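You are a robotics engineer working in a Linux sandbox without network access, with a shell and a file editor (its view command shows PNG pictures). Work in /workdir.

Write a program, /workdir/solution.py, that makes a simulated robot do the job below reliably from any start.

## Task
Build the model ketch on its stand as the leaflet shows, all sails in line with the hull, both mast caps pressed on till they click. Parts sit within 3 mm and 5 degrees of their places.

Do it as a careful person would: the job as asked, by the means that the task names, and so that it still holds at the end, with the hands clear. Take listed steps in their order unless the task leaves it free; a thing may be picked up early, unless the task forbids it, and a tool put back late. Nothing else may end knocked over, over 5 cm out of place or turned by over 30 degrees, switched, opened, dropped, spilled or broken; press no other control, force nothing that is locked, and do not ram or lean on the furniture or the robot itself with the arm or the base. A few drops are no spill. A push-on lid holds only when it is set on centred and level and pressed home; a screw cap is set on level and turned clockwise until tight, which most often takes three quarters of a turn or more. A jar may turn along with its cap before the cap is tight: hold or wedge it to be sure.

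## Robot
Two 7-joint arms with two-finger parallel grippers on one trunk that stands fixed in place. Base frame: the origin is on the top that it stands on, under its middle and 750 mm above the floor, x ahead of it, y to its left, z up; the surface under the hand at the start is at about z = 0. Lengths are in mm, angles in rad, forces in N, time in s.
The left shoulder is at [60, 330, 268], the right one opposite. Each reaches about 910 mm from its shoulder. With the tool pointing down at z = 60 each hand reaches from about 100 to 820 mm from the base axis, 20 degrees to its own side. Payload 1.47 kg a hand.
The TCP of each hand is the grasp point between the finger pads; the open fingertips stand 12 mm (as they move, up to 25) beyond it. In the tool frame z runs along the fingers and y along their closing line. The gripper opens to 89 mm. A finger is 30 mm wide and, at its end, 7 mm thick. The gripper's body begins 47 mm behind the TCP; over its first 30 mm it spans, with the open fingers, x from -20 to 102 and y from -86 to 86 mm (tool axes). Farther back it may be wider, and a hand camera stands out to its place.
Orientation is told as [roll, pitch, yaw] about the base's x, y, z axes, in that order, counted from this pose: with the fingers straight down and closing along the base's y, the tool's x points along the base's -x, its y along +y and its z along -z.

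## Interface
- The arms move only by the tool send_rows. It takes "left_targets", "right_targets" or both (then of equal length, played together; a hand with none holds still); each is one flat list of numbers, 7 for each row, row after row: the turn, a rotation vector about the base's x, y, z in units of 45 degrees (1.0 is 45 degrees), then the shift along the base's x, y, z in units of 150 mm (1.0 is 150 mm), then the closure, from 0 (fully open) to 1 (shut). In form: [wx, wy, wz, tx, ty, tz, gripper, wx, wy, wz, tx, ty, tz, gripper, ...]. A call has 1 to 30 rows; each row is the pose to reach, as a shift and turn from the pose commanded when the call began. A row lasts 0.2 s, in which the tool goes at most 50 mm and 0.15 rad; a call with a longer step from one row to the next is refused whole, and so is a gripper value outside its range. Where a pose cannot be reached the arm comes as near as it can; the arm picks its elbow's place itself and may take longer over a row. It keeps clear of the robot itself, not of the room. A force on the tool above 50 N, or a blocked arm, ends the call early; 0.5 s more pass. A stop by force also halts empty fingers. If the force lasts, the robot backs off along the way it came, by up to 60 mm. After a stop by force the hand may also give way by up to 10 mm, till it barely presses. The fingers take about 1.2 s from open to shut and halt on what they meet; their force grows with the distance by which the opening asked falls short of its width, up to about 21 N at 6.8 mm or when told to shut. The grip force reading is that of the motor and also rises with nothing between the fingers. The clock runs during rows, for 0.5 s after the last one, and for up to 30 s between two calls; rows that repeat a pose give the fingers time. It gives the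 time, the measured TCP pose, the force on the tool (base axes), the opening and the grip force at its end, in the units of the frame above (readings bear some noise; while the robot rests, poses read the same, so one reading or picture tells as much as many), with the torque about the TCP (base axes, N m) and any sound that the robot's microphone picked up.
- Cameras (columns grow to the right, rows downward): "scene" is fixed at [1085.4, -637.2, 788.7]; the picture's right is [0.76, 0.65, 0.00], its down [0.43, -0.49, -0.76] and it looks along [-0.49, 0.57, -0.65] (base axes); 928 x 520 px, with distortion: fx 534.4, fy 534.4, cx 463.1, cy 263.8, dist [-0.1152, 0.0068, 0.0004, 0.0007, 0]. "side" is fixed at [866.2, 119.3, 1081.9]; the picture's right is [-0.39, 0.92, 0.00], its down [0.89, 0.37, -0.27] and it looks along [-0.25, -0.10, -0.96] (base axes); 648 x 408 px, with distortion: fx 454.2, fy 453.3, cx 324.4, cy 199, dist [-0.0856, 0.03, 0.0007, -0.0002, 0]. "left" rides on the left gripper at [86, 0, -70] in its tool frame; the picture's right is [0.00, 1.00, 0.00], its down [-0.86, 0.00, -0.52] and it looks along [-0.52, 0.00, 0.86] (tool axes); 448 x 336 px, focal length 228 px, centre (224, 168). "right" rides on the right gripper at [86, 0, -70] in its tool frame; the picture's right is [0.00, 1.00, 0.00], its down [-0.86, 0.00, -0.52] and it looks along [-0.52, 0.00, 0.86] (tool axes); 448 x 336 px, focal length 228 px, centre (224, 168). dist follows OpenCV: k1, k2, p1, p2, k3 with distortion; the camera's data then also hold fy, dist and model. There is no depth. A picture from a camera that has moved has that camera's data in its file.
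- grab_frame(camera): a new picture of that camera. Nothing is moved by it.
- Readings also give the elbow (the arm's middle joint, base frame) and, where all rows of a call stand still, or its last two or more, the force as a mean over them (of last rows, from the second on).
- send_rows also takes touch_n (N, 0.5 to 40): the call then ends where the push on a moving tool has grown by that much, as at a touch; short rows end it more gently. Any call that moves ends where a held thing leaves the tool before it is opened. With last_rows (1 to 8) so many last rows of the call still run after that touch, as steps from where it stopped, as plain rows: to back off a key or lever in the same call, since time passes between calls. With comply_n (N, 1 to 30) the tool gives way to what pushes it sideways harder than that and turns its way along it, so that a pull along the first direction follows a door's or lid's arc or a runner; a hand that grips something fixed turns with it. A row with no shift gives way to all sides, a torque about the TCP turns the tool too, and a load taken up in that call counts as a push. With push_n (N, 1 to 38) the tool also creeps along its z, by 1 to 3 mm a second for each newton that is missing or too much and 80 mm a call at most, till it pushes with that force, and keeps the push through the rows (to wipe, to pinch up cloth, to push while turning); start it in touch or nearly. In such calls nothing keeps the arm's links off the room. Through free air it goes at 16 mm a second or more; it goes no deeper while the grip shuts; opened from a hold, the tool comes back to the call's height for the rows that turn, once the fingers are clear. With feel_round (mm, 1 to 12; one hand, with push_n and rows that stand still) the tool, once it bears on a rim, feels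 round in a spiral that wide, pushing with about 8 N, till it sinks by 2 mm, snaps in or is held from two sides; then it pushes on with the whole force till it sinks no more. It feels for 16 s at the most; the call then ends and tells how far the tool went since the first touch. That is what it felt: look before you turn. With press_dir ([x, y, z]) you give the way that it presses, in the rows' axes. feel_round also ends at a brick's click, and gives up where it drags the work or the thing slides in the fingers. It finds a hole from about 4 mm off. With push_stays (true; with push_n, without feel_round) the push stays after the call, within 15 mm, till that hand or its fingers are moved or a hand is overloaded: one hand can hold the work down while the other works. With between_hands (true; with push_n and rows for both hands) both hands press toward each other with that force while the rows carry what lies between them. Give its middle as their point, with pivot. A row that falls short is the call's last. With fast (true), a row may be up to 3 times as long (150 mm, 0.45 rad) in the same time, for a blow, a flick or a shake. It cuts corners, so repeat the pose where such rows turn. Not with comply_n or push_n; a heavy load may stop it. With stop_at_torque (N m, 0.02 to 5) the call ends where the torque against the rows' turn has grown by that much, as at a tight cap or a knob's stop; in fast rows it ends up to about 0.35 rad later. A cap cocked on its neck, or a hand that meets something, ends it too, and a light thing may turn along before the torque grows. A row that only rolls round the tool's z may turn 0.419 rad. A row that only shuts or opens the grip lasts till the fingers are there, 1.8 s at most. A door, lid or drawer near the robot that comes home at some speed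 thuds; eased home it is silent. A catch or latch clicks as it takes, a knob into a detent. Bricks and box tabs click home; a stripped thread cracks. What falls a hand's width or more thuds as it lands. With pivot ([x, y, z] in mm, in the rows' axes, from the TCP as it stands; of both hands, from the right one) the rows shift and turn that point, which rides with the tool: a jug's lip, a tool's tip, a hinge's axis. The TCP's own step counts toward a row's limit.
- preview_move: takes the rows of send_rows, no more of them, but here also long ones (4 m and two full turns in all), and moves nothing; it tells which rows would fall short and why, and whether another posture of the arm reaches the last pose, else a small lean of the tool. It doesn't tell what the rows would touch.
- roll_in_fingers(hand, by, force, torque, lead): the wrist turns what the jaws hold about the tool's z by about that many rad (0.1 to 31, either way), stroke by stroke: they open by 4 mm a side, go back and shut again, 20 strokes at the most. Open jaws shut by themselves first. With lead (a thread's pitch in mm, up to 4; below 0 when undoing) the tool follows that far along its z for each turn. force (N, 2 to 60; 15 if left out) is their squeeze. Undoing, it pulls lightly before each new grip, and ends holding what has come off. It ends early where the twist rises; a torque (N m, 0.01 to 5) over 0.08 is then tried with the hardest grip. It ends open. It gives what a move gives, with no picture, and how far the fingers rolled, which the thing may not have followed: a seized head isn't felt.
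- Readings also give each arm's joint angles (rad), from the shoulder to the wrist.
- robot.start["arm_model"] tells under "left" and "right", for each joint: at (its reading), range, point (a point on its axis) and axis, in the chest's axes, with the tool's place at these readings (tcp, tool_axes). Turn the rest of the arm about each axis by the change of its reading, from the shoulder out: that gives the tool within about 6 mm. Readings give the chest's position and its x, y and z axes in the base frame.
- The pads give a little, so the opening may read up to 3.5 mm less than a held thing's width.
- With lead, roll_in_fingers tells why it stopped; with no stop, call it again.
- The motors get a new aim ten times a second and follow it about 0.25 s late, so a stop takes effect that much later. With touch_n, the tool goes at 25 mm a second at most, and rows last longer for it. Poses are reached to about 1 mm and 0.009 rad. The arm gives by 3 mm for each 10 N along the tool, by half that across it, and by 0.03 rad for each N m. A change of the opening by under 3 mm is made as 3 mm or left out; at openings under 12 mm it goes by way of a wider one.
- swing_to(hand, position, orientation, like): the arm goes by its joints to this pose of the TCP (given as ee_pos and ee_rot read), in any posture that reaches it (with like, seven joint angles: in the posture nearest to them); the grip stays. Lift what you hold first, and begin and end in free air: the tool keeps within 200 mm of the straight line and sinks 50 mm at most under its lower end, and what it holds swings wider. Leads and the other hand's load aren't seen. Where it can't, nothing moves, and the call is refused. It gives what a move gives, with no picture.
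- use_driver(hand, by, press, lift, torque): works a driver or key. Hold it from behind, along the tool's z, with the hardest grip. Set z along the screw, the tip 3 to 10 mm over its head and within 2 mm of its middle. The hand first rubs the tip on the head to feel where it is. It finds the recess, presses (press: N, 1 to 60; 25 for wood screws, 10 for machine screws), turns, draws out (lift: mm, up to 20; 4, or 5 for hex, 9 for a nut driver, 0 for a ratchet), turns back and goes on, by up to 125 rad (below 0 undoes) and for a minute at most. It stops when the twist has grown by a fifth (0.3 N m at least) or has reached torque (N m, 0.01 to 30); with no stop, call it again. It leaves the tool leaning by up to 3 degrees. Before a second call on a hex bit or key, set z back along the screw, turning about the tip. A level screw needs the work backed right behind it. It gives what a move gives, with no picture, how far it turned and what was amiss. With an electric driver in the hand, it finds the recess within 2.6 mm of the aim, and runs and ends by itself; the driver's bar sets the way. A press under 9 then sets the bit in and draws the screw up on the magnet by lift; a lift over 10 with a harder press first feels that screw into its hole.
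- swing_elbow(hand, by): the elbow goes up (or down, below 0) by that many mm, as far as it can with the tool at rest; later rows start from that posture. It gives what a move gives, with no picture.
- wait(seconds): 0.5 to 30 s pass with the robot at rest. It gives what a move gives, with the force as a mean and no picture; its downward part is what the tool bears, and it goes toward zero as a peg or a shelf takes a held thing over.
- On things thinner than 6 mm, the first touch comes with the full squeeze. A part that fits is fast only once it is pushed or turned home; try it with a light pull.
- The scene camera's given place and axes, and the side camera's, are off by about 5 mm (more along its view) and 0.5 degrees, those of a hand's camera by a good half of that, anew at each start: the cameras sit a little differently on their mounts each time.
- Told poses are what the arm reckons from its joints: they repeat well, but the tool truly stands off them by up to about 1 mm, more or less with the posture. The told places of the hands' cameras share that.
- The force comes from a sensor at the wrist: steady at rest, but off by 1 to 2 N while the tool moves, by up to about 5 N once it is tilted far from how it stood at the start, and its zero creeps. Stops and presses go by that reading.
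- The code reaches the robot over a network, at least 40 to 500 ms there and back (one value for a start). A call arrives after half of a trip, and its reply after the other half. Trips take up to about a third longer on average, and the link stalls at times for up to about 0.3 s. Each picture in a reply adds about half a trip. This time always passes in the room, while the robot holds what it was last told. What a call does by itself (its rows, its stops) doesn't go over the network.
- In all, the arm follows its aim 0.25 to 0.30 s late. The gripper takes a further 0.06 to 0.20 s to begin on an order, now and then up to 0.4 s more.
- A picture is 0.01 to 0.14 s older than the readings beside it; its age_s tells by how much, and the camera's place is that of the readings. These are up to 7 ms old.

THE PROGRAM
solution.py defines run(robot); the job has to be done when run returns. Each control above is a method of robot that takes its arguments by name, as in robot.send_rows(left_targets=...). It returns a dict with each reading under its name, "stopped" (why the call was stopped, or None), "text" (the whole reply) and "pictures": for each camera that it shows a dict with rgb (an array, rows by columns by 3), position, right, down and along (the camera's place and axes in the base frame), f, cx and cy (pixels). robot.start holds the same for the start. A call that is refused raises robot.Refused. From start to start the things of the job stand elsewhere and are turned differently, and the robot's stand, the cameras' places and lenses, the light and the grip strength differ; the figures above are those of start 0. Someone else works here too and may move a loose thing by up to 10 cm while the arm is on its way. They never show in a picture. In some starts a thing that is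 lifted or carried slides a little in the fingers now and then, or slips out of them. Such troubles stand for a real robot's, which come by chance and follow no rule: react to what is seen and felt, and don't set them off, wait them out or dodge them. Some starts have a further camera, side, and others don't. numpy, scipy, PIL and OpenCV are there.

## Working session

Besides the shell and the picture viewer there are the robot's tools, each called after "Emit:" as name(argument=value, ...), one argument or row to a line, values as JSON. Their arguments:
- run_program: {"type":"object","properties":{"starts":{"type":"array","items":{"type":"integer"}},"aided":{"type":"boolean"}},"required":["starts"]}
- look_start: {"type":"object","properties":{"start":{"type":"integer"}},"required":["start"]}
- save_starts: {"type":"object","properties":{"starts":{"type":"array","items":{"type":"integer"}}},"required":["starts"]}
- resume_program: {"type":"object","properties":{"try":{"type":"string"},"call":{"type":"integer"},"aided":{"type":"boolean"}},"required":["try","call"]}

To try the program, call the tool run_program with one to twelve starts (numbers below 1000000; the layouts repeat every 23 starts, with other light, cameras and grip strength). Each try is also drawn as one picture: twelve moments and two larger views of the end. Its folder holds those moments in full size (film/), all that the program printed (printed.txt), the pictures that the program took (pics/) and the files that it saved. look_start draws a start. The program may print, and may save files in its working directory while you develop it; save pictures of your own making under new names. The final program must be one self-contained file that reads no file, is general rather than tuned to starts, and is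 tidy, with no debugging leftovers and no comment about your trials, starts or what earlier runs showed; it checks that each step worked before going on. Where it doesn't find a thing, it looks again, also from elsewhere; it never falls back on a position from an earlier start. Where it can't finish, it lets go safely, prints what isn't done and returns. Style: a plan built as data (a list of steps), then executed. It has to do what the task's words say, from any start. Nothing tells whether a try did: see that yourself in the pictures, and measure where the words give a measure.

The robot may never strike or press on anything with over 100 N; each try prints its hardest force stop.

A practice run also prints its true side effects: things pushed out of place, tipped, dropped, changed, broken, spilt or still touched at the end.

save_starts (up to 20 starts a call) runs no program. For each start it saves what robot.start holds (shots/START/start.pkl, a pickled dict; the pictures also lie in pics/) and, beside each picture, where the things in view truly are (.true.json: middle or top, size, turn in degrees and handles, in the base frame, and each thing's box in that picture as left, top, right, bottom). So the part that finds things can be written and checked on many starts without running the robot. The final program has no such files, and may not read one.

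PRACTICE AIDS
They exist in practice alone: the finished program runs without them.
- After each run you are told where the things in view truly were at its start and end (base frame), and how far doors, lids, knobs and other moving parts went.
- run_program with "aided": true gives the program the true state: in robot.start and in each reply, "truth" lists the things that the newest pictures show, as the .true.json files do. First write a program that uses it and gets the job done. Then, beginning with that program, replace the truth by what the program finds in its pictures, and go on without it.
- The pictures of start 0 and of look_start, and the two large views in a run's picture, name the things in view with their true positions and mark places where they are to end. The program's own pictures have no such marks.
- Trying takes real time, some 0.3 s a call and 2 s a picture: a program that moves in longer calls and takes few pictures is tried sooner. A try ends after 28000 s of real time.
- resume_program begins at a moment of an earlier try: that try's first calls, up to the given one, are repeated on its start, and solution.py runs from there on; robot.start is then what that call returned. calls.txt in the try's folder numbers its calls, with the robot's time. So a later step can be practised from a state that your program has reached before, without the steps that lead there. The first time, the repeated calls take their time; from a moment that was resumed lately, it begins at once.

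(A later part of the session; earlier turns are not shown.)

```bash
cd /workdir/dev; cat p8_job.py
```

```text
# ---------------------------------------------------------------- the plan

@dataclass
class Step:
    """What is to be done with a part; for a fit, also what it goes onto and where on that."""
    action: str
    part: str
    parent: str = None
    seat: tuple = None


PLAN = [
    Step("fit", "red hull", "stand", (0, 0, 29.5)),
    Step("fit", "blue hull", "red hull", (0, 0, 46.8)),
    Step("fit", "rudder", "blue hull", (-143, 0, -2)),
    Step("fit", "bowsprit", "blue hull", (120, 0, 4.2)),
    Step("fit", "cask", "blue hull", (-29, 0, 0)),
    Step("fit", "hatch", "blue hull", (76, 0, 0)),
    Step("fit", "dinghy", "blue hull", (13, 0, 0)),
    Step("fit", "cabin", "blue hull", (-62, 0, 0)),
    Step("fit", "lifebuoy", "cabin", (0, 0, 19.4)),
    Step("fit", "short mast", "blue hull", (-95, 0, 0)),
    Step("fit", "long mast", "blue hull", (50, 0, 0)),
    Step("fit", "small sail", "short mast", (0, 0, 24)),
    Step("fit", "large sail", "long mast", (0, 0, 24)),
    Step("fit", "topsail", "long mast", (0, 0, 118)),
    Step("fit", "foresail", "blue hull", (103, 0, 0)),
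    Step("fit", "mizzen cap", "short mast", (0, 0, 108)),
    Step("press", "mizzen cap"),
    Step("fit", "main cap", "long mast", (0, 0, 184)),
    Step("press", "main cap"),
    *[Step("check", name) for name in ("rudder", "bowsprit", "cask", "hatch", "dinghy", "cabin", "lifebuoy", "foresail")],
    Step("trim", "small sail"),
    Step("trim", "topsail"),
    Step("trim", "large sail"),
]
TRIES = 7


# ---------------------------------------------------------------- the workplace: what is where, moving and looking

HOME_HEIGHT = 340.0
SURVEY = ((-330, 40), (-350, -150), (-120, -170), (-100, 20), (130, 20), (130, -170), (370, -150), (350, 40))
SEEN = 0.25  # the likeness from which a part counts as seen


@dataclass(eq=False)
class Part(Body):
    kind: Kind = None
    parent: Body = None
    seat: np.ndarray = None
    support: str = "ground"  # or "holder" or "seat"; None while it is held, or it is not known where it fell
    perch: float = 0.0  # how far above the board the top is that it lies on, if that is the stand's or a hull's
    tumbled: bool = False  # whether it may lie any way up
    handy: bool = False  # whether it lies so that one move will take it to its seat
    built: bool = False
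    clicks: int = 0  # how many had been heard when it was last taken
    misses: list = field(default_factory=list)  # tool poses with which it could not be taken


def swivelled(pose, degrees):
    return [pose @ turn(EZ, a) for a in degrees]


def middle_of(body):
    return apply(body.pose, body.shape.middle)


class Workplace:
    def __init__(self, robot):
        self.robot = robot
        self.arms = [Arm(robot, side) for side in ("left", "right")]
        self.greys = {arm.side: np.array([4.8, 0.05, 0.12]) for arm in self.arms}
        self.stand, self.board, self.holders, self.leaflet = (
            Body(None, shape, name) for shape, name in
            ((STAND, "stand"), (BOARD, "board"), (HOLDERS, "holders"), (LEAFLET, "leaflet")))
        self.parts = {}
        for step in PLAN:
            if step.action == "fit":
                kind = KINDS[step.part]
                self.parts[step.part] = Part(None, kind.shape, step.part, kind=kind, seat=shift(*step.seat),
                                             parent=self.parts.get(step.parent, self.stand))

    def other(self, arm):
        return self.arms[arm is self.arms[0]]

    def clicks(self):
        return sum(arm.clicks for arm in self.arms)

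    def bodies(self, *but):
        """All that stands in a known place."""
        known = [self.stand, self.holders, self.leaflet, *[part for part in self.parts.values() if part.support]]
        return [body for body in known if body.pose is not None and body not in but]

    def room(self, arm, bodies=None):
        """What an arm has to keep clear of, once the other one is at home."""
        return Room(self.board.pose, [*(self.bodies() if bodies is None else bodies), Body(self.home(self.other(arm)), PALM)])

    def goal(self, part):
        """Where a part belongs. On a mast it follows the mast's lean, but stays in line with the hull."""
        parent = part.parent
        if parent is not self.stand and not parent.built:
            return self.goal(parent) @ part.seat
        pose = parent.pose
        if parent is not self.stand and parent.kind.symmetry == ROUND:
            keel = parent.parent.pose
            pose = shift(*pose[:3, 3] - keel[:3, 3]) @ about(keel[:3, 3], align(keel[:3, 2], pose[:3, 2])) @ keel
        return pose @ part.seat

    def level(self, body):
        """The height at which the stand, or a part on it, belongs."""
        return BOARD_HEIGHT if body is self.stand else self.level(body.parent) + body.seat[2, 3]

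    def riders(self, body):
        built = [part for part in self.parts.values() if part.built and part.parent is body]
        return built + [rider for part in built for rider in self.riders(part)]

    def hulls(self, *but):
        """The hulls that are on the stand, the lower one first."""
        return [part for part in self.parts.values() if part.shape in (RED_HULL, BLUE_HULL) and part.support == "seat" and part not in but]

    @staticmethod
    def home(arm):
        side = np.sign(arm.shoulder[1])
        return shift(390, 420 * side, HOME_HEIGHT) @ turn(EZ, 90 * side) @ TOOL_DOWN

    def away(self, arm):
        return gap(arm.pose, self.home(arm))[0] > 20

    def move(self, arm, goal, opening=None):
        """Brings a hand to a pose, once the other one is at home."""
        other = self.other(arm)
        if self.away(other):
            self.travel(other, self.home(other))
        self.travel(arm, goal, opening)

    def travel(self, arm, goal, opening=None):
        """Brings a hand to a pose by a free way. The fingers take their new opening where nothing is between or beside them."""
        other = self.other(arm)
        load = [Body(other.pose @ other.held.pose, other.held.shape)] if other.held else []
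        room = Room(self.board.pose, self.bodies() + hand_bodies(other.pose, other.opening) + load)
        if opening is not None and abs(opening - arm.opening) > 2:
            widths = np.linspace(arm.opening, opening, 8)
            roomy = (pose for pose in (arm.pose, goal) if min(room.hand_clearance(pose, width) for width in widths) > 3)
            self.travel(arm, next(roomy, self.home(arm)))
            arm.grip(opening)
        if max(gap(arm.pose, goal)) < 0.5:
            return
        for poses in route(arm, goal, room):
            stopped = arm.travel(poses[1:-1:2] + poses[-1:])
            if stopped:
                raise Setback(f"stopped on the way: {stopped}")
        if gap(arm.pose, goal)[0] > 3 and (arm.follow([goal]) or gap(arm.pose, goal)[0] > 3):
            raise Setback("the arm falls short")

    def look(self, arm):
        view = arm.look()
        view.balance(self.board.pose, self.bodies(), self.greys[arm.side])
        self.greys[arm.side] = view.grey
        return view

    def look_at(self, body, distance, earlier=(), arms=None, opening=80):
        """Takes a picture of a body from a free place with a clear view, away from the earlier views."""
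        target, blockers, found = middle_of(body), self.bodies(body), []
        sample = apply(body.pose, body.shape.skin[0][::max(1, len(body.shape.skin[0]) // 40)])
        for arm in arms or self.arms:
            poses, costs = viewpoints(arm, target, distance, [view.pose[:3, 3] for view in earlier])
            costs += self.away(self.other(arm)) + np.linalg.norm(target - arm.shoulder) / 100
            room, best = self.room(arm), np.inf
            for k in np.argsort(costs):
                if costs[k] >= best:
                    break
                if (all(room.hand_clearance(poses[k], width) >= 12 for width in (FULL_OPENING, 20))
                        and room.arm_clearance(arm.shoulder, poses[k:k + 1]) > 10):
                    cost = costs[k] + 8 * obscured((poses[k] @ arm.mount.pose)[:3, 3], sample, blockers).mean()
                    found.append((cost, arm, poses[k]))
                    best = min(best, cost + 1)
        for _, arm, pose in sorted(found, key=first)[:6]:
            with suppress(NoWay):
                self.move(arm, pose, opening)
                return self.look(arm)
        raise Setback(f"no view of the {body.name}")

    def inspect(self, body, count=2, views=(), arms=None):
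        """Close views of a body: the given ones and new ones, up to a count."""
        views = list(views)
        while len(views) < count:
            views.append(self.look_at(body, 135 + 0.8 * body.shape.radius, views, arms))
        return views

    def survey(self, centre, reach, distance, views=()):
        """Views that together show the table round a centre: the given ones, and new ones for what they lack."""
        views, spots = list(views), apply(centre, grid((*reach, 0), 30))
        spots = spots[~obscured(centre[:3, 3] + 5000 * EZ, spots, self.bodies())]
        for k in itertools.count():
            if not len(spots):
                return views
            if k == len(views):
                crowd = (np.linalg.norm(spots[:, None] - spots, axis=2) < 0.45 * distance).sum(1)
                spot = spots[crowd.argmax()]
                spots = spots[np.linalg.norm(spots - spot, axis=1) > 50]
                views.append(self.look_at(Body(shift(*spot), CAP, "table"), distance))
            spots = spots[~views[k].shows(spots, 1.6 * distance, self.bodies())]

    # ---- getting ready

    def get_ready(self):
        """Finds the tray and the leaflet, calibrates the hands' cameras and finds the loose parts."""
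        for arm in self.arms:
            arm.follow([shift(z=max(0, HOME_HEIGHT - arm.pose[2, 3])) @ arm.pose])
            arm.travel(leg(arm.shoulder, arm.pose, self.home(arm), arm.wind)[0][::-2][::-1])
        picture = self.robot.grab_frame(camera="scene")["pictures"]["scene"]
        overview = View(picture, Body(camera_pose(picture)))
        self.set_board(find_tray(overview))
        self.stand.pose = self.board.pose
        self.leaflet.pose = find_leaflet([overview], self.board.pose)
        views = [self.look_at(Body(self.board.pose @ shift(*spot), CAP, "tray"), 330, opening=opening)
                 for spot, opening in zip(SURVEY, itertools.cycle((30, 55, FULL_OPENING, 70)))]
        for arm in self.arms:
            self.fit_fingers(arm, [arm.first_view, *views])
        tray = Body(self.board.pose, TRAY)
        track(tray, views, (), (5, 5, 1, 0.1, 0.1, 1), (25, 25, 0), [(0, 0, a) for a in (-1, 0, 1)])
        self.set_board(tray.pose)
        self.stand.pose = self.board.pose
        self.find_stand(views)
        views += self.calibrate(views)
        fit([(view, self.board) for view in views], {self.board: (2, 2, 0.3, 0, 0, 0.3)}, self.bodies(), (3, 2, 2))
        self.set_board(self.board.pose)
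        note(f"board from stand {(inv(self.stand.pose) @ self.board.pose)[:2, 3].round(1)} {heading(inv(self.stand.pose) @ self.board.pose):.2f}")
        fit([(overview, self.board), (overview, self.stand)], {overview.mount: (8, 8, 8, 0.7, 0.7, 0.7)}, (), (10, 8, 6, 4, 3, 2))
        self.leaflet.pose = find_leaflet([overview], self.board.pose)
        self.find_parts(views)

    def set_board(self, pose):
        """Takes the board to lie flat on the table at a pose, with the parts that come in holders in them."""
        self.board.pose = self.holders.pose = flat(pose, BOARD_HEIGHT)
        for part in self.parts.values():
            if part.kind.holder is not None:
                part.pose, part.support = self.board.pose @ part.kind.holder, "holder"

    @staticmethod
    def fit_fingers(arm, views):
        """Corrects the camera's place on the hand by where it sees the fingers."""
        terms = [(view, finger) for view in views if view.side == arm.side for finger in fingers_of(view)]
        for reach, step, blur in ((8, 1.0, 1.5), (1.6, 0.4, 0)):
            shifts = grid([reach] * 3, step)
            arm.mount.pose = shift(*-shifts[agreement(terms, (), shifts, blur).argmax()]) @ arm.mount.pose
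        fit(terms, {arm.mount: (2, 2, 2, 0.3, 0.3, 0.3)}, reaches=(3, 2, 2))

    def calibrate(self, earlier):
        """Fits each camera's mount from views all round the stand, and brings both arms to agree on where that is."""
        stands, taken = [], []
        for arm in self.arms:
            taken += self.inspect(self.stand, 4, arms=[arm])
            views = [view for view in [arm.first_view, *earlier, *taken] if view.side == arm.side]
            stand = Body(self.stand.pose, STAND)
            terms = [(view, body) for view in views for body in [stand, *fingers_of(view)]]
            fit(terms, {stand: (2, 2, 1, 0.1, 0.1, 0.5), arm.mount: (1, 1, 1, 0.35, 0.35, 0.35)}, self.bodies(self.stand), (5, 4, 3, 2, 2))
            stands.append(stand.pose)
        self.stand.pose = flat(between(*stands, 0.5), BOARD_HEIGHT)
        for arm, stand in zip(self.arms, stands):
            arm.offset = (self.stand.pose - stand)[:3, 3]
            arm.pose = arm.aim = shift(*arm.offset) @ arm.pose
            note(f"offset {arm.offset.round(1)}")
        return taken

    # ---- finding parts

    def find_parts(self, views):
        """Finds the loose parts: the hulls first, then the small ones, each where it is likeliest."""
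        centre, reach = self.board.pose @ shift(0, -80), (480, 170)
        views = self.survey(centre, reach, 330, views)
        for large in (True, False):
            missing = [part for part in self.parts.values() if part.pose is None and part.kind.large == large]
            offers = [(score, kind, pose) for kind in dict.fromkeys(part.kind for part in missing)
                      for score, pose in candidates(kind, False, views, self.bodies(), self.board.pose, centre, np.add(reach, 50))]
            for score, kind, pose in sorted(offers, key=first, reverse=True):
                part = next((part for part in missing if part.kind is kind and part.pose is None), None)
                clear = all(other.shape.distance(apply(inv(other.pose) @ pose, kind.shape.skin[0])) > -3 for other in self.bodies())
                if part and clear and score > SEEN:
                    part.pose = pose
                    note(f"found {part.name} {score:.2f}", part)
        for part in self.parts.values():
            if part.pose is None:
                self.search(part)

    def locate(self, part):
        """Looks closely at a part and fits it; searches for it if it is not plainly where it was."""
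        score = -np.inf if part.pose is None or part.support is None else self.examine(part)
        if score < (part.kind.sure if part.support == "ground" else SEEN):
            self.search(part, score)

    def search(self, part, score=-np.inf):
        """Looks for a part: in its holder or its seat if it was last near these, round that place, and then everywhere.

        score: its likeness where it is believed to be. The longer the search, the less of a likeness will do.
        """
        tray, kind, part.handy = self.board.pose, part.kind, False
        found = [(score if part.support == "ground" else -np.inf, part.pose, part.perch)]
        rounds = [(tray @ shift(0, -40), (540, 210), distance, [], share) for distance, share in ((330, 0.7), (220, 0.6))]
        if part.pose is not None:
            last, part.tumbled = middle_of(part), part.tumbled or part.support != "ground"
            places = {"seat": self.goal(part), "holder": None if kind.holder is None else tray @ kind.holder}
            for part.support, part.pose in places.items():
                if part.pose is not None and np.linalg.norm((middle_of(part) - last)[:2]) < 40 and self.examine(part) > 0.83 * kind.sure:
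                    return
            stack = [self.stand, *self.hulls(part)]
            tops = [(under[-1].pose @ shift(z=under[-1].shape.solids[0].corners[:, 2].max() + 1), (140, 30), 200, under, 0.9)
                    for under in (stack, stack[:1])[:len(stack)]]
            near = np.abs(apply(inv(self.stand.pose), last)[:2] / (220, 100)).max() < 1
            rounds = [(shift(*last[:2], BOARD_HEIGHT), (150, 150), 300, [], 0.8), *tops * near, rounds[0], *tops * (not near), rounds[1]]
        part.support = "ground"
        for centre, reach, distance, under, share in rounds:
            part.pose, part.perch = None, centre[2, 3] - 1 - BOARD_HEIGHT if under else 0.0
            views = self.survey(centre, reach, distance)
            offers = candidates(kind, part.tumbled, views, self.bodies(*under), shift(z=part.perch) @ tray, centre, np.add(reach, 30))
            note(f"  search {part.name} {len(views)} views perch {part.perch:.0f} {[round(float(score), 2) for score, _ in offers]}")
            for score, part.pose in offers[:3]:
                if score > 0.1 + 0.1 * len(under[:1]) and max(found, key=first)[0] < kind.sure:
                    found.append((self.examine(part), part.pose, part.perch))
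            score, part.pose, part.perch = max(found, key=first)
            if score > share * kind.sure:
                return
            part.tumbled = True
        part.pose = None
        raise Setback(f"the {part.name} is nowhere to be seen")

    def examine(self, part, views=()):
        """Fits a part in close views, near where it is believed to be. Gives its likeness."""
        views = self.inspect(part, 2, views)
        if part.support == "holder":
            track(part, views, self.bodies(part), RESTING, (6, 6, 0), [(0, 0, a) for a in range(-32, 33, 4)])
        elif part.support == "seat":
            self.fit_seat(part, views)
            self.fit_seated(part, views)
        else:
            believed, floor = part.pose, shift(z=part.perch) @ self.board.pose
            while lead_of_best(part, believed, views, self.bodies(part), floor) < 0.05 and len(views) < 5:
                views = self.inspect(part, len(views) + 1, views)
        score = likeness(part, views, self.bodies(part))
        note(f"  examined {part.name} {part.support} {len(views)} views {score:.2f} ({agreement([(v, part) for v in views], self.bodies(part))[0]:.2f})", part)
        return score

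    def displace(self, body, pose):
        """Gives a body a new pose; all that is built on it goes along."""
        for rider in self.riders(body):
            rider.pose = pose @ inv(body.pose) @ rider.pose
        body.pose = pose

    def fit_seat(self, part, views):
        """Fits what a part goes onto, a mast with the sleeves on it. Tells whether the newest view shows that it has moved."""
        parent, before = part.parent, part.parent.pose
        sails = [sail for sail in self.parts.values() if sail.parent is parent and sail.support == "seat" and sail.kind.swivels]
        sleeves = [Solid((sail.shape.solids[0].corners + sail.seat[:3, 3]).reshape(2, -1, 3)) for sail in sails]
        sheets = [Body(sail.pose, Shape(*sail.shape.solids[1:])) for sail in sails]
        twin = Body(before, Shape(*parent.shape.solids, *sleeves) if sails else parent.shape, pivot=parent.pivot)
        blockers = self.bodies(parent, *sails) + sheets + [arm.held for arm in self.arms if arm.held]
        if sum(view.support(twin, STILL, blockers, 0)[1] for view in views) < 60:
            return False
        if parent.pivot:
            spread, reach = (0.7, 0.7, 0.7, 1, 1, 0), (0, 0, 0)
            turns = [(a, b, 0) for a in range(-2, 3) for b in range(-2, 3)]
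        else:
            spread, reach, turns = (1, 1, 0.3, 0.4, 0.1, 0.3), (8, 8, 0), [(0, 0, a) for a in range(-3, 4)]
            twin.pose = flat(before, self.level(parent))
        score, pose = track(twin, views, blockers, spread, reach, turns), twin.pose
        newest = agreement([(views[-1], twin)], blockers)[0]
        alone = track(twin, views[-1:], blockers, spread, reach, turns) if len(views) > 1 else 0
        moved = alone > max(0.35, newest + 0.15) and np.linalg.norm(apply(twin.pose, part.seat[:3, 3]) - apply(pose, part.seat[:3, 3])) > 2
        if moved or score > (0.2 if parent.pivot else 0.3):
            self.displace(parent, twin.pose if moved else pose)
        elif not parent.pivot:
            raise Setback(f"the {parent.name} is not where it was")
        note(f"    seat {score:.2f} {newest:.2f} {alone:.2f} {'MOVED' * int(moved)} moved {(apply(parent.pose, part.seat[:3, 3]) - apply(before, part.seat[:3, 3])).round(1)} {np.degrees(rotvec(parent.pose @ inv(before))).round(1)}")
        return moved

    def find_stand(self, views=()):
        """Looks whether the stand has been pushed, by the uppermost hull on it. All that is built has then gone along."""
        top = [self.stand, *self.hulls()][-1]
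        views = self.inspect(top, 2, views, [arm for arm in self.arms if not arm.held])
        twin = Body(flat(top.pose, self.level(top)), top.shape)
        turns = [(0, 0, a) for a in np.arange(-30, 31, 1.5)]
        score = track(twin, views, self.bodies(top), (2, 2, 0.3, 0, 0, 0.5), (110, 110, 0), turns)
        note(f"  review {top.name} {score:.2f} {np.round(gap(twin.pose, top.pose), 1)}")
        if score > 0.3:
            self.displace(self.stand, flat(twin.pose, BOARD_HEIGHT))
            self.displace(top, twin.pose)
        elif top is not self.stand and not top.built:
            top.support = None
            self.find_stand()

    def fit_seated(self, part, views):
        """Fits a part that was let go in its seat, from where it belongs and from where it was let go."""
        goal = self.goal(part)
        like = min(goal @ likes_of(part.kind), key=lambda pose: gap(pose, part.pose)[1])
        turns = [(0, 0, a) for a in range(-30, 31, 2)] if part.kind.swivels else [(0, 0, 0), *np.r_[np.eye(3), -np.eye(3)] * 3]
        found = []
        for part.pose, doubt in ((like, 0), (part.pose, 0.02)):
            found.append((track(part, views, self.bodies(part), (1, 1, 1, 1.5, 1.5, 2), (4, 4, 4), turns) - doubt, part.pose))
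        part.pose = max(found, key=first)[1]
```

```bash
cd /workdir/dev; cat p9_do.py; cat d1.py
```

```text
# ---------------------------------------------------------------- the job

HOP = 7.0  # from how high a small part may be let go, if the fingers are in the way when it is turned over
PROBES = np.array([(r * np.cos(a), r * np.sin(a)) for r, n in ((1.5, 4), (2.8, 8)) for a in np.arange(n) * 2 * np.pi / n])


class Job(Workplace):

    # ---- choosing how to move a part

    def foreseen(self, part):
        """What will stand round a part when its turn has come."""
        earlier = [p for p in itertools.takewhile(lambda p: p is not part, self.parts.values()) if not p.built]
        return self.bodies(part, *earlier) + [Body(self.goal(p), p.shape) for p in earlier]

    def stations(self, part, bodies, pose, travel, spares):
        return [Station(arm, self.room(arm, bodies), part, pose, travel, spares) for arm in self.arms]

    @staticmethod
    def way_out(part):
        """The shift that takes a part clear of its support."""
        if part.support == "seat":
            return drawing(part.kind, part.pose, part.kind.entry + 3)
        return EZ * (20 + part.kind.draw * (part.support == "holder"))

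    def arrivals(self, part):
        goal = self.goal(part)
        stations = self.stations(part, self.foreseen(part), goal, drawing(part.kind, goal, part.kind.entry + 3), LEAVING)
        for station in stations:
            station.costs[(skews_of(part.kind) > 0) | makeshifts_of(part.kind)] = np.inf
        return stations

    def ends(self, part):
        return self.stations(part, self.foreseen(part), part.pose, self.way_out(part), TAKING), self.arrivals(part)

    def direct(self, part):
        return plan_transfer(*self.ends(part), HARD)

    def relay(self, part):
        return plan_relay(*self.ends(part), DESPERATE)

    def stopover(self, part, limit):
        """A free place on the board from which a part is easier to fit: the whole cost, the transfer to it and its pose."""
        now, later = self.bodies(part), self.foreseen(part)
        takes, arrivals = self.stations(part, now, part.pose, self.way_out(part), TAKING), self.arrivals(part)
        bounds = [plan_transfer(ends, ends, limit) for ends in (takes, arrivals)]
        if None in bounds:
            return None
        found, enough = [], sum(bound.cost for bound in bounds) + 10
        for pose in free_places(part, rests_of(part.kind, part.tumbled), self.board.pose, now + later, [arm.shoulder for arm in self.arms]):
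            there = plan_transfer(takes, self.stations(part, now, pose, 20 * EZ, LEAVING), limit)
            if not there and part.tumbled and not part.kind.large:
                there = plan_transfer(takes, self.stations(part, now, shift(z=HOP) @ pose, 20 * EZ, LEAVING), limit)
            if there:
                onward = plan_transfer(self.stations(part, later, pose, 20 * EZ, TAKING), arrivals, limit)
                if onward or limit == HARD:
                    found.append((there.cost + (onward.cost if onward else 2 * HARD + angle(pose[:3, 2], EZ) / 3), there, pose))
                    enough += 0.5 if onward else 5
            if found and min(found, key=first)[0] < enough:
                break
        note(f"  stopovers {[round(float(f[0])) for f in found]} enough {enough:.0f}")
        return min(found, key=first, default=None)

    def make_handy(self, part):
        """Moves a part to a better place if it would be hard to take to its seat from where it lies."""
        for _ in range(3):
            direct = part.support and self.direct(part)
            if not direct or direct.cost > EASY:
                self.locate(part)
                direct = self.direct(part)
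            note(f"  handy? {part.name} {direct and round(float(direct.cost))}")
            stopover = None if direct and direct.cost <= EASY else self.stopover(part, direct.cost - 4 if direct else HARD)
            if not stopover or stopover[0] > 2 * HARD:
                part.handy = bool(direct or self.relay(part))
                if part.handy or not stopover:
                    return
            _, transfer, pose = stopover
            self.take(part, transfer)
            self.lay(transfer.arm, pose @ transfer.last, 20 * EZ, "ground")

    # ---- handling

    def grasp(self, part, transfer, blockers):
        """Lines a hand that hovers before a part up by eye, and shuts it on the part. Gives the part's pose in the hand."""
        arm, pinch, believed = transfer.arm, transfer.pinch, part.pose
        spread = (1, 1, 0.2, 0.4, 0.4, 0.7) if part.support else (1.5, 1.5, 1.5, 1, 1, 1)
        hover, reach = self.look(arm), 25 if part.kind.large and part.support == "ground" else 3
        track(part, [hover], blockers, spread, (reach, reach, 0))
        score = likeness(part, [hover], blockers)
        note(f"    hover {score:.2f}", part)
        if score < part.kind.sure * (0.6 if part.kind.large else 0.35) or gap(believed, part.pose)[0] > 6:
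            raise Setback(f"the {part.name} is not where it was")
        tool = part.pose @ transfer.grasp
        arm.follow([tool @ shift(z=-finger_tip(pinch.width) - 20)])
        if arm.follow([tool], touch_n=5) and gap(arm.pose, tool)[0] > 2:
            raise Setback(f"the fingers met something beside the {part.name}")
        if self.room(arm).bounds(apply(tool, hand_corners(pinch.width))) < 1.5:
            arm.follow([shift(z=-3) @ tool], step=0.7, touch_n=1.5)
        fit([(hover, part), (self.look(arm), part)], {part: spread}, blockers, (3, 2, 2))
        arm.grip(0)
        note(f"    gripped {arm.opening} force {arm.force}")
        if abs(arm.opening - pinch.width) > 2.5 + 0.05 * pinch.width or arm.opening < 1:
            arm.grip(transfer.opening)
            raise Setback(f"the grip missed the {part.name}")
        held = inv(arm.pose) @ part.pose
        point, across = apply(held, pinch.point), held[:3, :3] @ pinch.across
        return shift(y=-point[1]) @ about(point, align(across, EY * np.sign(across[1]))) @ held

    def hold(self, arm, part, pose, source):
        """Notes that a hand holds a part at a pose, and how that looks."""
        part.pose, part.carrier, part.support, part.handy, part.built = pose, arm.side, None, False, False
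        arm.held, arm.source, part.misses, part.clicks = part, source, [], self.clicks()
        arm.hold = pose, self.look(arm)

    def take(self, part, transfer):
        arm, part.pose = transfer.arm, part.pose @ transfer.first
        tool = part.pose @ transfer.grasp
        note(f"  take {part.name} {arm.side} cost {transfer.cost:.1f} tilt {angle(tool[:3, 2], -EZ):.0f} grasp {transfer.grasp[:3, 3].round(1)} z {transfer.grasp[:3, 2].round(2)} x {transfer.grasp[:3, 0].round(2)} open {transfer.opening}")
        part.misses.append(tool)
        self.move(arm, tool @ shift(z=-BACK_OFF), transfer.opening)
        held, way_out = self.grasp(part, transfer, self.bodies(part)), self.way_out(part)
        self.hold(arm, part, held, (part.pose, way_out, part.support))
        arm.follow([shift(*way_out) @ arm.aim], step=12)
        self.check_hold(arm)

    def hand_over(self, transfer, meeting):
        """Holds a part out at a pose, and takes it over with the other hand."""
        taker, giver = transfer.arm, self.other(transfer.arm)
        part, holder = giver.held, giver.held.kind.holder
        note(f"  hand over {part.name} to {taker.side} at {meeting[:3, 3].round()} cost {transfer.cost:.1f} grasp {transfer.grasp[:3, 3].round(1)} z {transfer.grasp[:3, 2].round(2)}")
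        self.move(giver, meeting @ inv(part.pose))
        self.check_hold(giver)
        offered = replace(part, pose=giver.pose @ part.pose, carrier=None)
        self.travel(taker, offered.pose @ transfer.grasp @ shift(z=-BACK_OFF), transfer.opening)
        held = self.grasp(offered, transfer, self.bodies() + hand_bodies(giver.pose, giver.opening))
        giver.held = None
        self.hold(taker, part, held, holder is not None and (self.board.pose @ holder, EZ * (20 + part.kind.draw), "holder"))
        giver.grip(max(14, giver.opening + 9))
        giver.back_off()
        self.check_hold(taker)

    def check_hold(self, arm, insist=True):
        """Looks whether the part has slid in the fingers, and fits it there. insist: a large one has to be made out."""
        view, blockers, part = self.look(arm), self.bodies(), arm.held
        part.pose, earlier = arm.hold
        before = anchor = part.pose

        def scores():
            return np.array([agreement([(v, part)], blockers)[0] for v in (view, earlier)])

        if part.kind.swivels:
            seek(part, [view], blockers, swivelled(before, range(-8, 9)), (0, 0, 0), HELD, 2)
        else:
            fit([(view, part)], {part: HELD}, blockers, (3, 2, 2))
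        near, unmoved = part.pose, scores()
        poses = [turn(EY, a) @ near for a in (-16, -8, -4, 0, 4, 8, 16)]
        sideways = part.kind.large  # of a small part, one view does not tell how far off it is
        seek(part, [view], blockers, poses, (8 * sideways, 0, 8), (0.3 + 2 * sideways, 0.3, 2, 0.8, 3, 0.8), 2)
        gain = scores() - unmoved
        slid = gain[0] > 0.1 and gain[0] - gain[1] > 0.22 and unmoved[0] + gain[0] > 0.3
        if slid:
            arm.hold = part.pose, view
        else:
            part.pose = near
        score, near = scores()[0], part.pose
        if part.kind.large and score < 0.7 * part.kind.sure:
            poses = [turn(EX, a) @ turn(EY, b) @ before for a in range(-24, 25, 4) for b in range(-32, 33, 4)]
            wide = seek(part, [view], blockers, poses, (10, 5, 12), (3, 2, 3, 4, 4, 3), 8, 2)
            note(f"    wide {score:.2f} {wide:.2f}")
            arm.hold = (part.pose, view) if wide > max(score + 0.1, 0.3) else (near, earlier)
            part.pose = arm.hold[0]
            if insist and wide < 0.9 * part.kind.sure:
                raise Setback(f"the {part.name} cannot be made out in the hand")
        d = part.pose @ inv(anchor)
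        note(f"    held {unmoved.round(2)} gain {gain.round(2)} {'SLID' * int(slid)} opening {arm.opening} moved {(middle_of(part) - apply(anchor, part.shape.middle)).round(1)} {np.degrees(rotvec(d)).round(1)} force {arm.force}")
        return view

    def beside(self, arm, pose):
        """A free pose to one side of a given one, or else above it, from which the camera sees past what the hand holds."""
        room = self.room(arm)
        wide = 20 + arm.held.shape.size[1] * 0.7
        for rise, aside in itertools.product((10, 30, 60), (wide, -wide)):
            other = shift(z=rise) @ pose @ shift(y=aside)
            if (min(room.hand_clearance(other, arm.opening), room.clearance(other @ arm.held.pose, arm.held.shape)) > 8
                    and Posture(arm.shoulder, other).possible() and room.arm_clearance(arm.shoulder, other[None]) > 5):
                return other
        return shift(z=30) @ pose

    @staticmethod
    def feed(arm, tool, way, entry):
        """Feeds what the hand holds to a pose along a way. It gives way to the sides, and feels round where it is stopped.

        entry: how far before that pose the part meets its seat. Tells whether it went in.
        """
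        arm.settle()
        free, aside, left = arm.force, np.zeros(3), (tool - arm.aim)[:3, 3] @ way
        probes, stops = iter(PROBES @ align(EZ, way)[:3, :2].T), []
        against = touched = 0
        for _ in range(80):
            step = 2.0 if left > entry - 5 or left < 5 or touched or against > 0.8 else min(16, left - 3)
            touched = arm.follow([shift(*aside - way * (left - step)) @ tool], **({"touch_n": 3} if step > 3 else {}))
            against = (free - arm.force) @ way
            across = arm.force - free + against * way
            sideways = np.linalg.norm(across)
            left = (tool - arm.pose)[:3, 3] @ way
            if sideways > 0.5 or against > 0.5 or left < 0:
                note(f"      left {left:.1f} against {against:.1f} across {across.round(1)} aside {aside.round(1)} {arm.reply['stopped'] and 'stop'}")
            if left < -2.5:
                return True
            if against <= arm.held.kind.firm:
                aside += unit(across) * np.clip(0.5 * sideways - 0.15, 0, 0.7)
                continue
            stops.append(left)
            inside = left < max(entry, *stops) - 2.5
            if left < 1.5 or not entry or inside and (sideways < 0.8 or len(stops) > 5):
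                return True
            if len(stops) > 12 or np.linalg.norm(aside) > 5:
                return inside
            steered = sideways > 0.3 + 0.12 * against
            aside = aside + (0.4 if inside else 0.9) * unit(across) if steered else next(probes)
            left += 1
            arm.follow([shift(*-way * (1 + 0.3 * against)) @ arm.aim, shift(*aside - way * left) @ tool])
        return False

    @staticmethod
    def release(arm, way, support):
        arm.follow([shift(*-way * 0.3) @ arm.aim])
        arm.let_loose().support = support
        arm.grip(max(14, arm.opening + 9))
        arm.back_off()

    def lay(self, arm, pose, travel, support):
        """Sets the held part down at a pose, from which the given shift would take it out again."""
        way, entry, part = -unit(travel), round(max(0, np.linalg.norm(travel) - 20)), arm.held
        above = shift(*travel + 25 * EZ * (part.kind.large and not entry))
        self.move(arm, above @ pose @ inv(part.pose))
        self.check_hold(arm, insist=False)
        tool = pose @ inv(part.pose)
        arm.follow([above @ tool])
        arm.follow([shift(*-way * (entry + 12)) @ tool], touch_n=3)
        if not self.feed(arm, tool, way, entry):
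            arm.follow([above @ tool], step=8)
            raise Setback(f"the {part.name} cannot be put back")
        part.perch = 0.0 if apply(pose, part.shape.corners)[:, 2].min() < BOARD_HEIGHT + 5 else part.perch
        self.release(arm, way, support)

    def put_back(self, arm):
        """Sets the held part down where it came from or, if that has failed, on a free place just as it hangs."""
        part, room, places = arm.held, self.room(arm), [arm.source] if arm.source else []
        arm.source, downward = None, part.pose[2, :3]
        free = free_places(part, [downward], self.board.pose, self.bodies(), [arm.shoulder])
        for pose, travel, support in itertools.chain(places, ((pose, 20 * EZ, None) for pose in free)):
            tools = stack(lambda s: shift(*travel * s) @ pose @ inv(part.pose), (0, 0.5, 1))
            if np.isfinite(Posture(arm.shoulder, tools).strain).all() and min(room.hand_clearance(tool, arm.opening) for tool in tools) > -2:
                return self.lay(arm, pose, travel, support)
        raise Setback(f"there is no place for the {part.name}")

    def put(self, arm, like, views):
        """Brings the held part to its seat, lines it up by eye and feeds it in. views: earlier ones of the seat."""
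        part, kind = arm.held, arm.held.kind

        def tool(back, berth=(0, 0, 0)):
            return self.goal(part) @ shift(*np.subtract(berth, np.multiply(kind.way, back))) @ like @ inv(part.pose)

        def hover(rise):
            return shift(z=rise) @ tool(kind.entry + 3, kind.berth)

        def look():
            views.append(self.check_hold(arm))
            if self.fit_seat(part, views):
                del views[:-1]

        def shortfall():
            return (tool(kind.snap) - arm.pose)[:3, 3] @ way

        for _ in range(2):
            self.move(arm, self.beside(arm, hover(10)))
            look()
            free = arm.force
            self.move(arm, hover(10))
            look()
            arm.follow([hover(10), hover(1)])
            look()
            if np.linalg.norm(arm.force - free) > 3:
                arm.follow([hover(25)], step=8)
                raise Setback(f"the {part.name} meets something on the way")
            if self.room(arm).hand_clearance(tool(kind.snap), arm.opening + 6) < -1.5:
                raise Setback(f"the {part.name} has slid too far in the fingers")
            way = -drawing(kind, self.goal(part), 1)
            arm.follow([hover(0)])
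            fed, caught = self.feed(arm, tool(kind.snap), way, kind.entry - kind.snap), max(2.5, kind.entry - kind.snap - (16 if kind.large else 5))
            if shortfall() > caught:
                look()
            note(f"    fed {fed} short {shortfall():.1f} rel {(inv(self.goal(part)) @ arm.pose @ part.pose)[:3, 3].round(1)}")
            if shortfall() <= caught:
                return self.release(arm, way, "seat")
            arm.follow([shift(*way * (shortfall() + kind.snap - kind.entry - 3)) @ arm.aim], step=8)
            views.clear()
        raise Setback(f"the {part.name} does not go in")

    def seated(self, part, proud=0.0):
        """Whether a part is in its place, or short of it by no more than `proud`. A sail's trim is left out."""
        kind, goal = part.kind, self.goal(part)
        off = apply(inv(goal), part.pose[:3, 3])
        off += np.multiply(kind.way, np.clip(-off @ kind.way, 0, proud))
        if part.parent.pivot:
            off[:2] /= 1 + part.seat[2, 3] / 80  # a mast has some play, and shows too little to tell how it leans
        degrees = angle(part.pose[:3, 2], goal[:3, 2]) if kind.swivels else mismatch(kind, part.pose, goal)
        note(f"    error {part.name} {off.round(1)} {degrees:.1f} {np.degrees(rotvec(inv(goal) @ part.pose)).round(1)}")
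        return np.linalg.norm(off) < 2.4 and degrees < kind.play

    def clear(self):
        """Gets the hands clear after a setback. What they hold goes back to where it came from."""
        for arm in self.arms:
            if self.away(arm) and not arm.held:
                arm.back_off()
        if self.stand.pose is not None:
            self.find_stand()
        for arm in self.arms:
            if arm.held:
                self.put_back(arm)

    # ---- the plan's actions

    def fit(self, part):
        """Takes a part from where it is to its seat, and makes sure that it sits there."""
        for other in self.parts.values():
            if not other.built and not other.handy and other.pose is not None and other.support != "seat":
                self.make_handy(other)
        views = []
        if part.kind.snap:
            views = self.inspect(Body(self.goal(part), part.shape, "masthead"))
            self.fit_seat(part, views)
        self.locate(part)
        if part.support != "seat" or not self.seated(part, part.kind.snap):
            transfer = self.direct(part)
            transfers, meetings = ([transfer], []) if transfer else self.relay(part) or ([], [])
            if not transfers:
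                part.handy = False
                raise Setback(f"no grasp serves for the {part.name}")
            self.take(part, transfers[0])
            for transfer, meeting in zip(transfers[1:], meetings):
                self.hand_over(transfer, meeting)
            self.put(transfer.arm, transfer.last, views)
            if self.examine(part, [self.look(transfer.arm)]) < SEEN - 0.1 or not self.seated(part, part.kind.snap):
                raise Setback(f"the {part.name} does not sit right")
        part.built, part.pivot = True, part.kind.pivot

    def check(self, part):
        """Makes sure that a part still sits in its place, and fits it again if not."""
        if not part.built or self.examine(part) < SEEN - 0.1 or not self.seated(part):
            part.built = False
            self.fit(part)

    def reach_in(self, poses, costs, opening, bodies):
        """Brings a hand to hover before the cheapest of the poses that it can come to along its fingers."""
        found = []
        for arm in self.arms:
            room = self.room(arm, bodies)
            totals = costs + np.maximum(*(Posture(arm.shoulder, poses @ shift(z=-back)).strain for back in (0, 30)))
            for k in np.argsort(totals)[:np.isfinite(totals).sum()]:
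                path = stack(lambda back: poses[k] @ shift(z=-back), (-3, 10, 30))
                if min(room.hand_clearance(pose, opening) for pose in path) > 3 and room.arm_clearance(arm.shoulder, path) > 5:
                    found.append((totals[k] + self.away(self.other(arm)), arm, poses[k]))
                    break
        if not found:
            raise Setback("no room for the hand")
        _, arm, pose = min(found, key=first)
        note(f"    reach in {arm.side} {_:.1f} tilt {angle(pose[:3, 2], -EZ):.0f}")
        self.move(arm, pose @ shift(z=-30), opening)
        return arm, pose

    def press(self, cap):
        """Presses a cap home with the shut fingertips. The push is aimed between the stand's posts, so that the boat does not tip."""
        if not cap.built:
            self.fit(cap)
        if self.clicks() > cap.clicks:
            return
        dome = apply(cap.pose, DOME)
        foot = apply(self.stand.pose, (np.clip(apply(inv(self.stand.pose), dome)[0], -48, 48), 0, 30))
        way = unit(foot - dome)
        turns = np.array([turn(EZ, yaw) @ turn(EY, pitch) @ TOOL_DOWN for yaw in range(0, 360, 15) for pitch in range(-30, 31, 5)])
        poses = shift(*dome) @ turns @ shift(z=-DOME_RADIUS - finger_tip(0))
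        arm, pose = self.reach_in(poses, (np.degrees(np.arccos((turns[:, :3, 2] @ way).clip(-1, 1))) / 10) ** 2, 0,
                                  self.bodies(cap, cap.parent))
        arm.follow([pose @ shift(z=-5)])
        arm.settle()
        free = arm.force
        arm.follow([pose @ shift(z=3)], step=1, touch_n=1.5)
        for _ in range(40):
            push = free - arm.force
            note(f"      press {(arm.pose - pose)[:3, 3].round(1)} push {push.round(1)} {arm.reply.get('heard')}")
            if self.clicks() > cap.clicks or push @ way > 30 or gap(arm.pose, pose)[0] > 14:
                break
            arm.follow([shift(*way - np.clip(0.1 * (push - way * (push @ way)), -0.7, 0.7)) @ arm.aim])
        for _ in range(8):
            if np.linalg.norm(arm.force - free) > 1:
                arm.follow([shift(*-way * 2 + (pose - arm.pose)[:3, 3] * 0.25) @ arm.aim])
                note(f"      ease {(arm.pose - pose)[:3, 3].round(1)} push {(free - arm.force).round(1)}")
        arm.back_off()
        if self.clicks() == cap.clicks:
            cap.built = self.examine(cap) > SEEN - 0.1 and self.seated(cap, cap.kind.snap)
            raise Setback(f"the {cap.name} did not click home")

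    def trim(self, sail):
        """Turns a sail into line with the hull, by shutting the fingers loosely round it from above."""
        others, beyond = [part for part in self.parts.values() if part.kind.swivels and part.parent is sail.parent], 0
        for trims in range(5):
            self.examine(sail)
            self.seated(sail)
            error = heading(inv(self.goal(sail)) @ sail.pose)
            if abs(np.radians(error)) * sail.shape.size[0] < 2.6 + 0.5 * trims:
                return
            beyond = np.clip(beyond - error * (trims > 0), -3, 3)  # the sail stops short of the fingers' middle
            line = self.goal(sail) @ turn(EZ, beyond)
            swing = max(abs(np.sin(np.radians(heading(inv(line) @ other.pose)))) for other in others)
            opening = min(FULL_OPENING, 18 + 2 * swing * (20 - sail.kind.sheet[0]))
            leans = list(itertools.product((0, 180), range(-45, 46, 15)))
            poses = np.array([line @ shift(*sail.kind.sheet) @ turn(EZ, flip) @ turn(EY, lean) @ TOOL_DOWN @ shift(z=10 - finger_tip(6))
                              for flip, lean in leans])
            arm, pose = self.reach_in(poses, (np.array(leans)[:, 1] / 20) ** 2, opening, self.bodies())
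            if not arm.follow([pose], touch_n=3):
                arm.grip(6)
                note(f"    trimmed {arm.opening} {arm.force}")
                for other in others:
                    other.pose = self.goal(other)
                arm.grip(20)
            arm.back_off()
        raise Setback(f"the {sail.name} does not stay in line")

    def carry_out(self, action, *parts):
        """Does one step, with more tries after setbacks. Gives the last setback if it could not be done."""
        trouble = None
        for _ in range(TRIES):
            try:
                if trouble:
                    self.clear()
                return getattr(self, action)(*parts)
            except Setback as setback:
                trouble = setback
                note(f"SETBACK {setback}")
        return trouble

    def withdraw(self):
        """Sets down what is still held and takes the hands away."""
        with suppress(Setback):
            self.clear()
        for arm in self.arms:
            with suppress(Setback):
                if arm.held:
                    arm.follow([shift(z=-arm.pose[2, 3]) @ arm.aim], step=5, touch_n=3)
                    self.release(arm, -EZ, None)
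                self.travel(arm, self.home(arm))


def run(robot):
    job = Job(robot)
    left, trouble = list(PLAN), job.carry_out("get_ready")
    while left and not trouble:
        note(f"== {left[0].action} {left[0].part}")
        trouble = job.carry_out(left[0].action, job.parts[left[0].part])
        if not trouble:
            left.pop(0)
    job.withdraw()
    if trouble:
        print(f"Stopped: {trouble}. Not done: " + ", ".join(f"{step.action} {step.part}" for step in left))
    else:
        print("The ketch is built.")


# ======== development harness
import pickle, time, os, traceback
DEV=dict(truth={},meta=[],t0=time.time(),job=None,calls=0,log=[],now=0)
TN={"red hull":"red lower hull","blue hull":"blue upper hull","cask":"water cask","hatch":"fore hatch","cabin":"deck cabin","main cap":"mast cap","mizzen cap":"mast cap"}
def note(text,part=None):
    extra=''
    if part is not None and part.pose is not None and part.carrier is None:
        extra=' at %s hd %.1f tilt %.1f'%(middle_of(part).round(1),heading(part.pose),angle(part.pose[:3,2],EZ))
        t=DEV['truth'].get(TN.get(part.name,part.name))
        if t: extra+=' TRUE %s %s %s'%(t['centre'],t['yaw'],t['tilt'])
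    line='[%d/%d t%d c%d v%d] '%(time.time()-DEV['t0'],time.process_time(),DEV['now'],DEV['calls'],len(DEV['meta']))+text+extra
    open('log.txt','a').write(line+'\n')
    if text.startswith('SETBACK') and LOUD and 'dev' not in text: print(line[:110])
class Spy:
    def __init__(s,robot): s.r=robot;s.start=robot.start;s.Refused=robot.Refused;s.see(robot.start)
    def see(s,r):
        DEV['now']=r.get('time',DEV['now'])
        for t in r.get('truth',[]) or []:
            if 'centre' in t: DEV['truth'][t['name']]=t
    def __getattr__(s,n):
        f=getattr(s.r,n)
        def call(**k):
            r=f(**k);DEV['calls']+=1;s.see(r)
            DEV['log'].append((n,{a:b for a,b in k.items() if 'targets' not in a},{a:b for a,b in r.items() if a not in ('pictures','truth','text')}))
            if r.get('heard'): note('   HEARD %s'%r['heard'])
            if r.get('stopped') and 'touch_n' not in k: note('   STOPPED %s'%r['stopped'][:90])
            return r
        return call
def state(job):
    return dict(arms=[(a.mount.pose.copy(),DEV['told'][a.side],a.shoulder,a.closure,a.offset) for a in job.arms],
        bodies={b.name:(None if b.pose is None else b.pose.copy(),b.carrier,getattr(b,'built',False),getattr(b,'support',None),getattr(b,'handy',None),getattr(b,'tumbled',None)) for b in [job.stand,job.board,job.holders,job.leaflet,*job.parts.values()]})
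def look(self):
    self.settle()
    picture=self.robot.grab_frame(camera=self.side)["pictures"][self.side]
    DEV['meta'].append(dict(side=self.side,tool=self.pose,open=self.opening,cam={k:(cv2.imencode('.png',v)[1] if k=='rgb' else v) for k,v in picture.items()},state=state(DEV['job']),truth=dict(DEV['truth'])))
    return self.view(picture)
Arm.look=look
_init=Workplace.__init__
def init(self,robot):
    _init(self,robot);DEV['job']=self;DEV['told']={a.side:a.mount.pose.copy() for a in self.arms}
Workplace.__init__=init
LOUD=True;STOP=None;EXTRA=None
_carry=Job.carry_out
def carry(self,action,*parts):
    if STOP and (action,*[p.name for p in parts])==STOP:
        if EXTRA: EXTRA(self)
        return Setback('dev stop')
    return _carry(self,action,*parts)
_search=Workplace.search
def search(self,part):
    if DEV.get('lost',0)>=LOST: raise Setback('dev: no more searching')
    try: return _search(self,part)
    except Setback as e:
        DEV['lost']=DEV.get('lost',0)+('nowhere' in str(e));raise
Workplace.search=search;LOST=1
_print=print
def print(t): _print(t[:130])
Job.carry_out=carry
_run=run
def run(robot):
    try: _run(Spy(robot))
    except Exception: print(traceback.format_exc()[-500:]);note(traceback.format_exc())
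    note('END')
    pickle.dump(DEV['meta'],open('meta.pkl','wb'));pickle.dump(DEV['log'],open('calls.pkl','wb'))
```

```bash
cd /workdir/dev; cat t34.py; cat t38.py; cat lg.sh; cat b.sh; cat sub.py
```

```text
"offline: recovery planning after a drop: t34.py RUNS names reps seed"
from t28 import *
import t15,devlib
dice=np.random.default_rng(int(sys.argv[4]))
quiet=lambda *a:None
for g in (devlib.__dict__,Job.stopover.__globals__): g['note']=quiet
def dropped(run,n,r):
    job=job_of(run,19);p=job.parts[n]
    for o in job.parts.values():
        if o is p: break
        o.pose=job.goal(o);o.built=True;o.support='seat'
    a,b=middle_of(p),job.goal(p)[:3,3]
    for _ in range(400):
        spot=(a+(b-a)*dice.uniform(0,1)**2+dice.normal(0,45,3))*(1,1,0)
        pose=shift(*spot)@turn(EZ,dice.uniform(0,360))@align(r,-EZ)@shift(*-p.shape.middle)
        levels=ground(job.board.pose,apply(pose,p.shape.corners));p.pose=lowered(p.shape,pose,levels.max())
        if np.ptp(levels)==0 and all(p.shape.distance(apply(inv(p.pose)@b.pose,b.shape.skin[0]))>1.5 for b in job.bodies(p)): break
    p.support='ground';p.tumbled=True
    return job,p
if __name__=='__main__':
 runs=sys.argv[1].split(',')
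 for n in sys.argv[2].split(','):
  for r in rests_of(KINDS[n],True):
    row=[]
    for rep in range(int(sys.argv[3])):
        job,p=dropped(runs[dice.integers(len(runs))],n,r);t0=time.time();steps=[];at=middle_of(p)-job.board.pose[:3,3]
        job.locate=lambda part:None
        job.take=lambda part,t:steps.append('%.0f'%t.cost)
        def lay(arm,pose,*a): p.pose=pose;steps.append('>%.0f '%angle(pose[:3,2],EZ))
        job.lay=lay
        job.make_handy(p);d=job.direct(p);R=None if d else job.relay(p)
        row.append(''.join(steps)+('d%.0f'%d.cost if d else 'R'+'+'.join('%.0f'%t.cost for t in R[0]) if R else 'FAIL@%d,%d'%tuple(at[:2]))+'(%ds)'%(time.time()-t0))
    print(n,r.round(1),' | '.join(row),flush=True)
"diagnose missing takes"
from t34 import *
runs=sys.argv[1].split(',')
for n in sys.argv[2].split(','):
  for r in rests_of(KINDS[n],True):
    for rep in range(int(sys.argv[3])):
        job,p=dropped(runs[dice.integers(len(runs))],n,r);takes,arr=job.ends(p);g,pi,c=grasps_of(p.kind)
        C=[choices(s.arm,p.kind,s,8) for s in takes];R=plan_relay(takes,arr,80)
        if R: continue
        print(n,r.round(1),middle_of(p).round(),'hd %.0f'%heading(p.pose),'takes',[[round(t.cost) for t in x] for x in C],'arr',[len(choices(s.arm,p.kind,s,25)) for s in arr])
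        if not any(C):
          for s in job.ends(p)[0]:
            T=c+s.costs.min(1);idx=[i for i in np.argsort(T)[:400] if T[i]<45 and fits_hand(p.kind,i)]
            out=[]
            for i in idx[:40:8]:
                tool=p.pose@s.turns[s.costs[i].argmin()]@g[i];w=pi[i].width
                cl={b.name:min(hand_distance(apply(inv(tool@shift(z=-k))@b.pose,b.shape.skin[0]),w+9) for k in (0,30)) for b in job.bodies(p)};m=min(cl,key=cl.get)
                out.append('%.0f p%d %s %.1f gr %.1f'%(T[i],[id(x) for x in p.kind.pinches].index(id(pi[i])),m,cl[m],s.room.bounds(apply(tool,hand_corners(w)))))
            print('    ',s.arm.side,len(idx),out)
#!/bin/bash
# lg.sh RUN from to  (log without the feed lines)
grep -n "" /workdir/runs/$1/log.txt | sed -n "$2,$3p" | grep -v -E "   left |handy\? .* [0-9]$|  press |  ease " | sed -E 's/\[[0-9]+\/[0-9]+ t([0-9]+) c[0-9]+ v([0-9]+)\]/t\1 v\2/; s/ +/ /g; s/\.0([],])/\1/g' | cut -c1-${4:-170}
#!/bin/bash
cd /workdir/dev; ./mk.sh p[1-9]_*.py d1.py x.py
def sub(f,a,b,n=1):
    s=open(f).read();assert s.count(a)>=1,(f,a);open(f,'w').write(s.replace(a,b) if n==0 else s.replace(a,b,n))
def cut(f,a,b,new):
    s=open(f).read();i=s.index(a);j=s.index(b,i) if b else len(s);open(f,'w').write(s[:i]+new+s[j:])
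```

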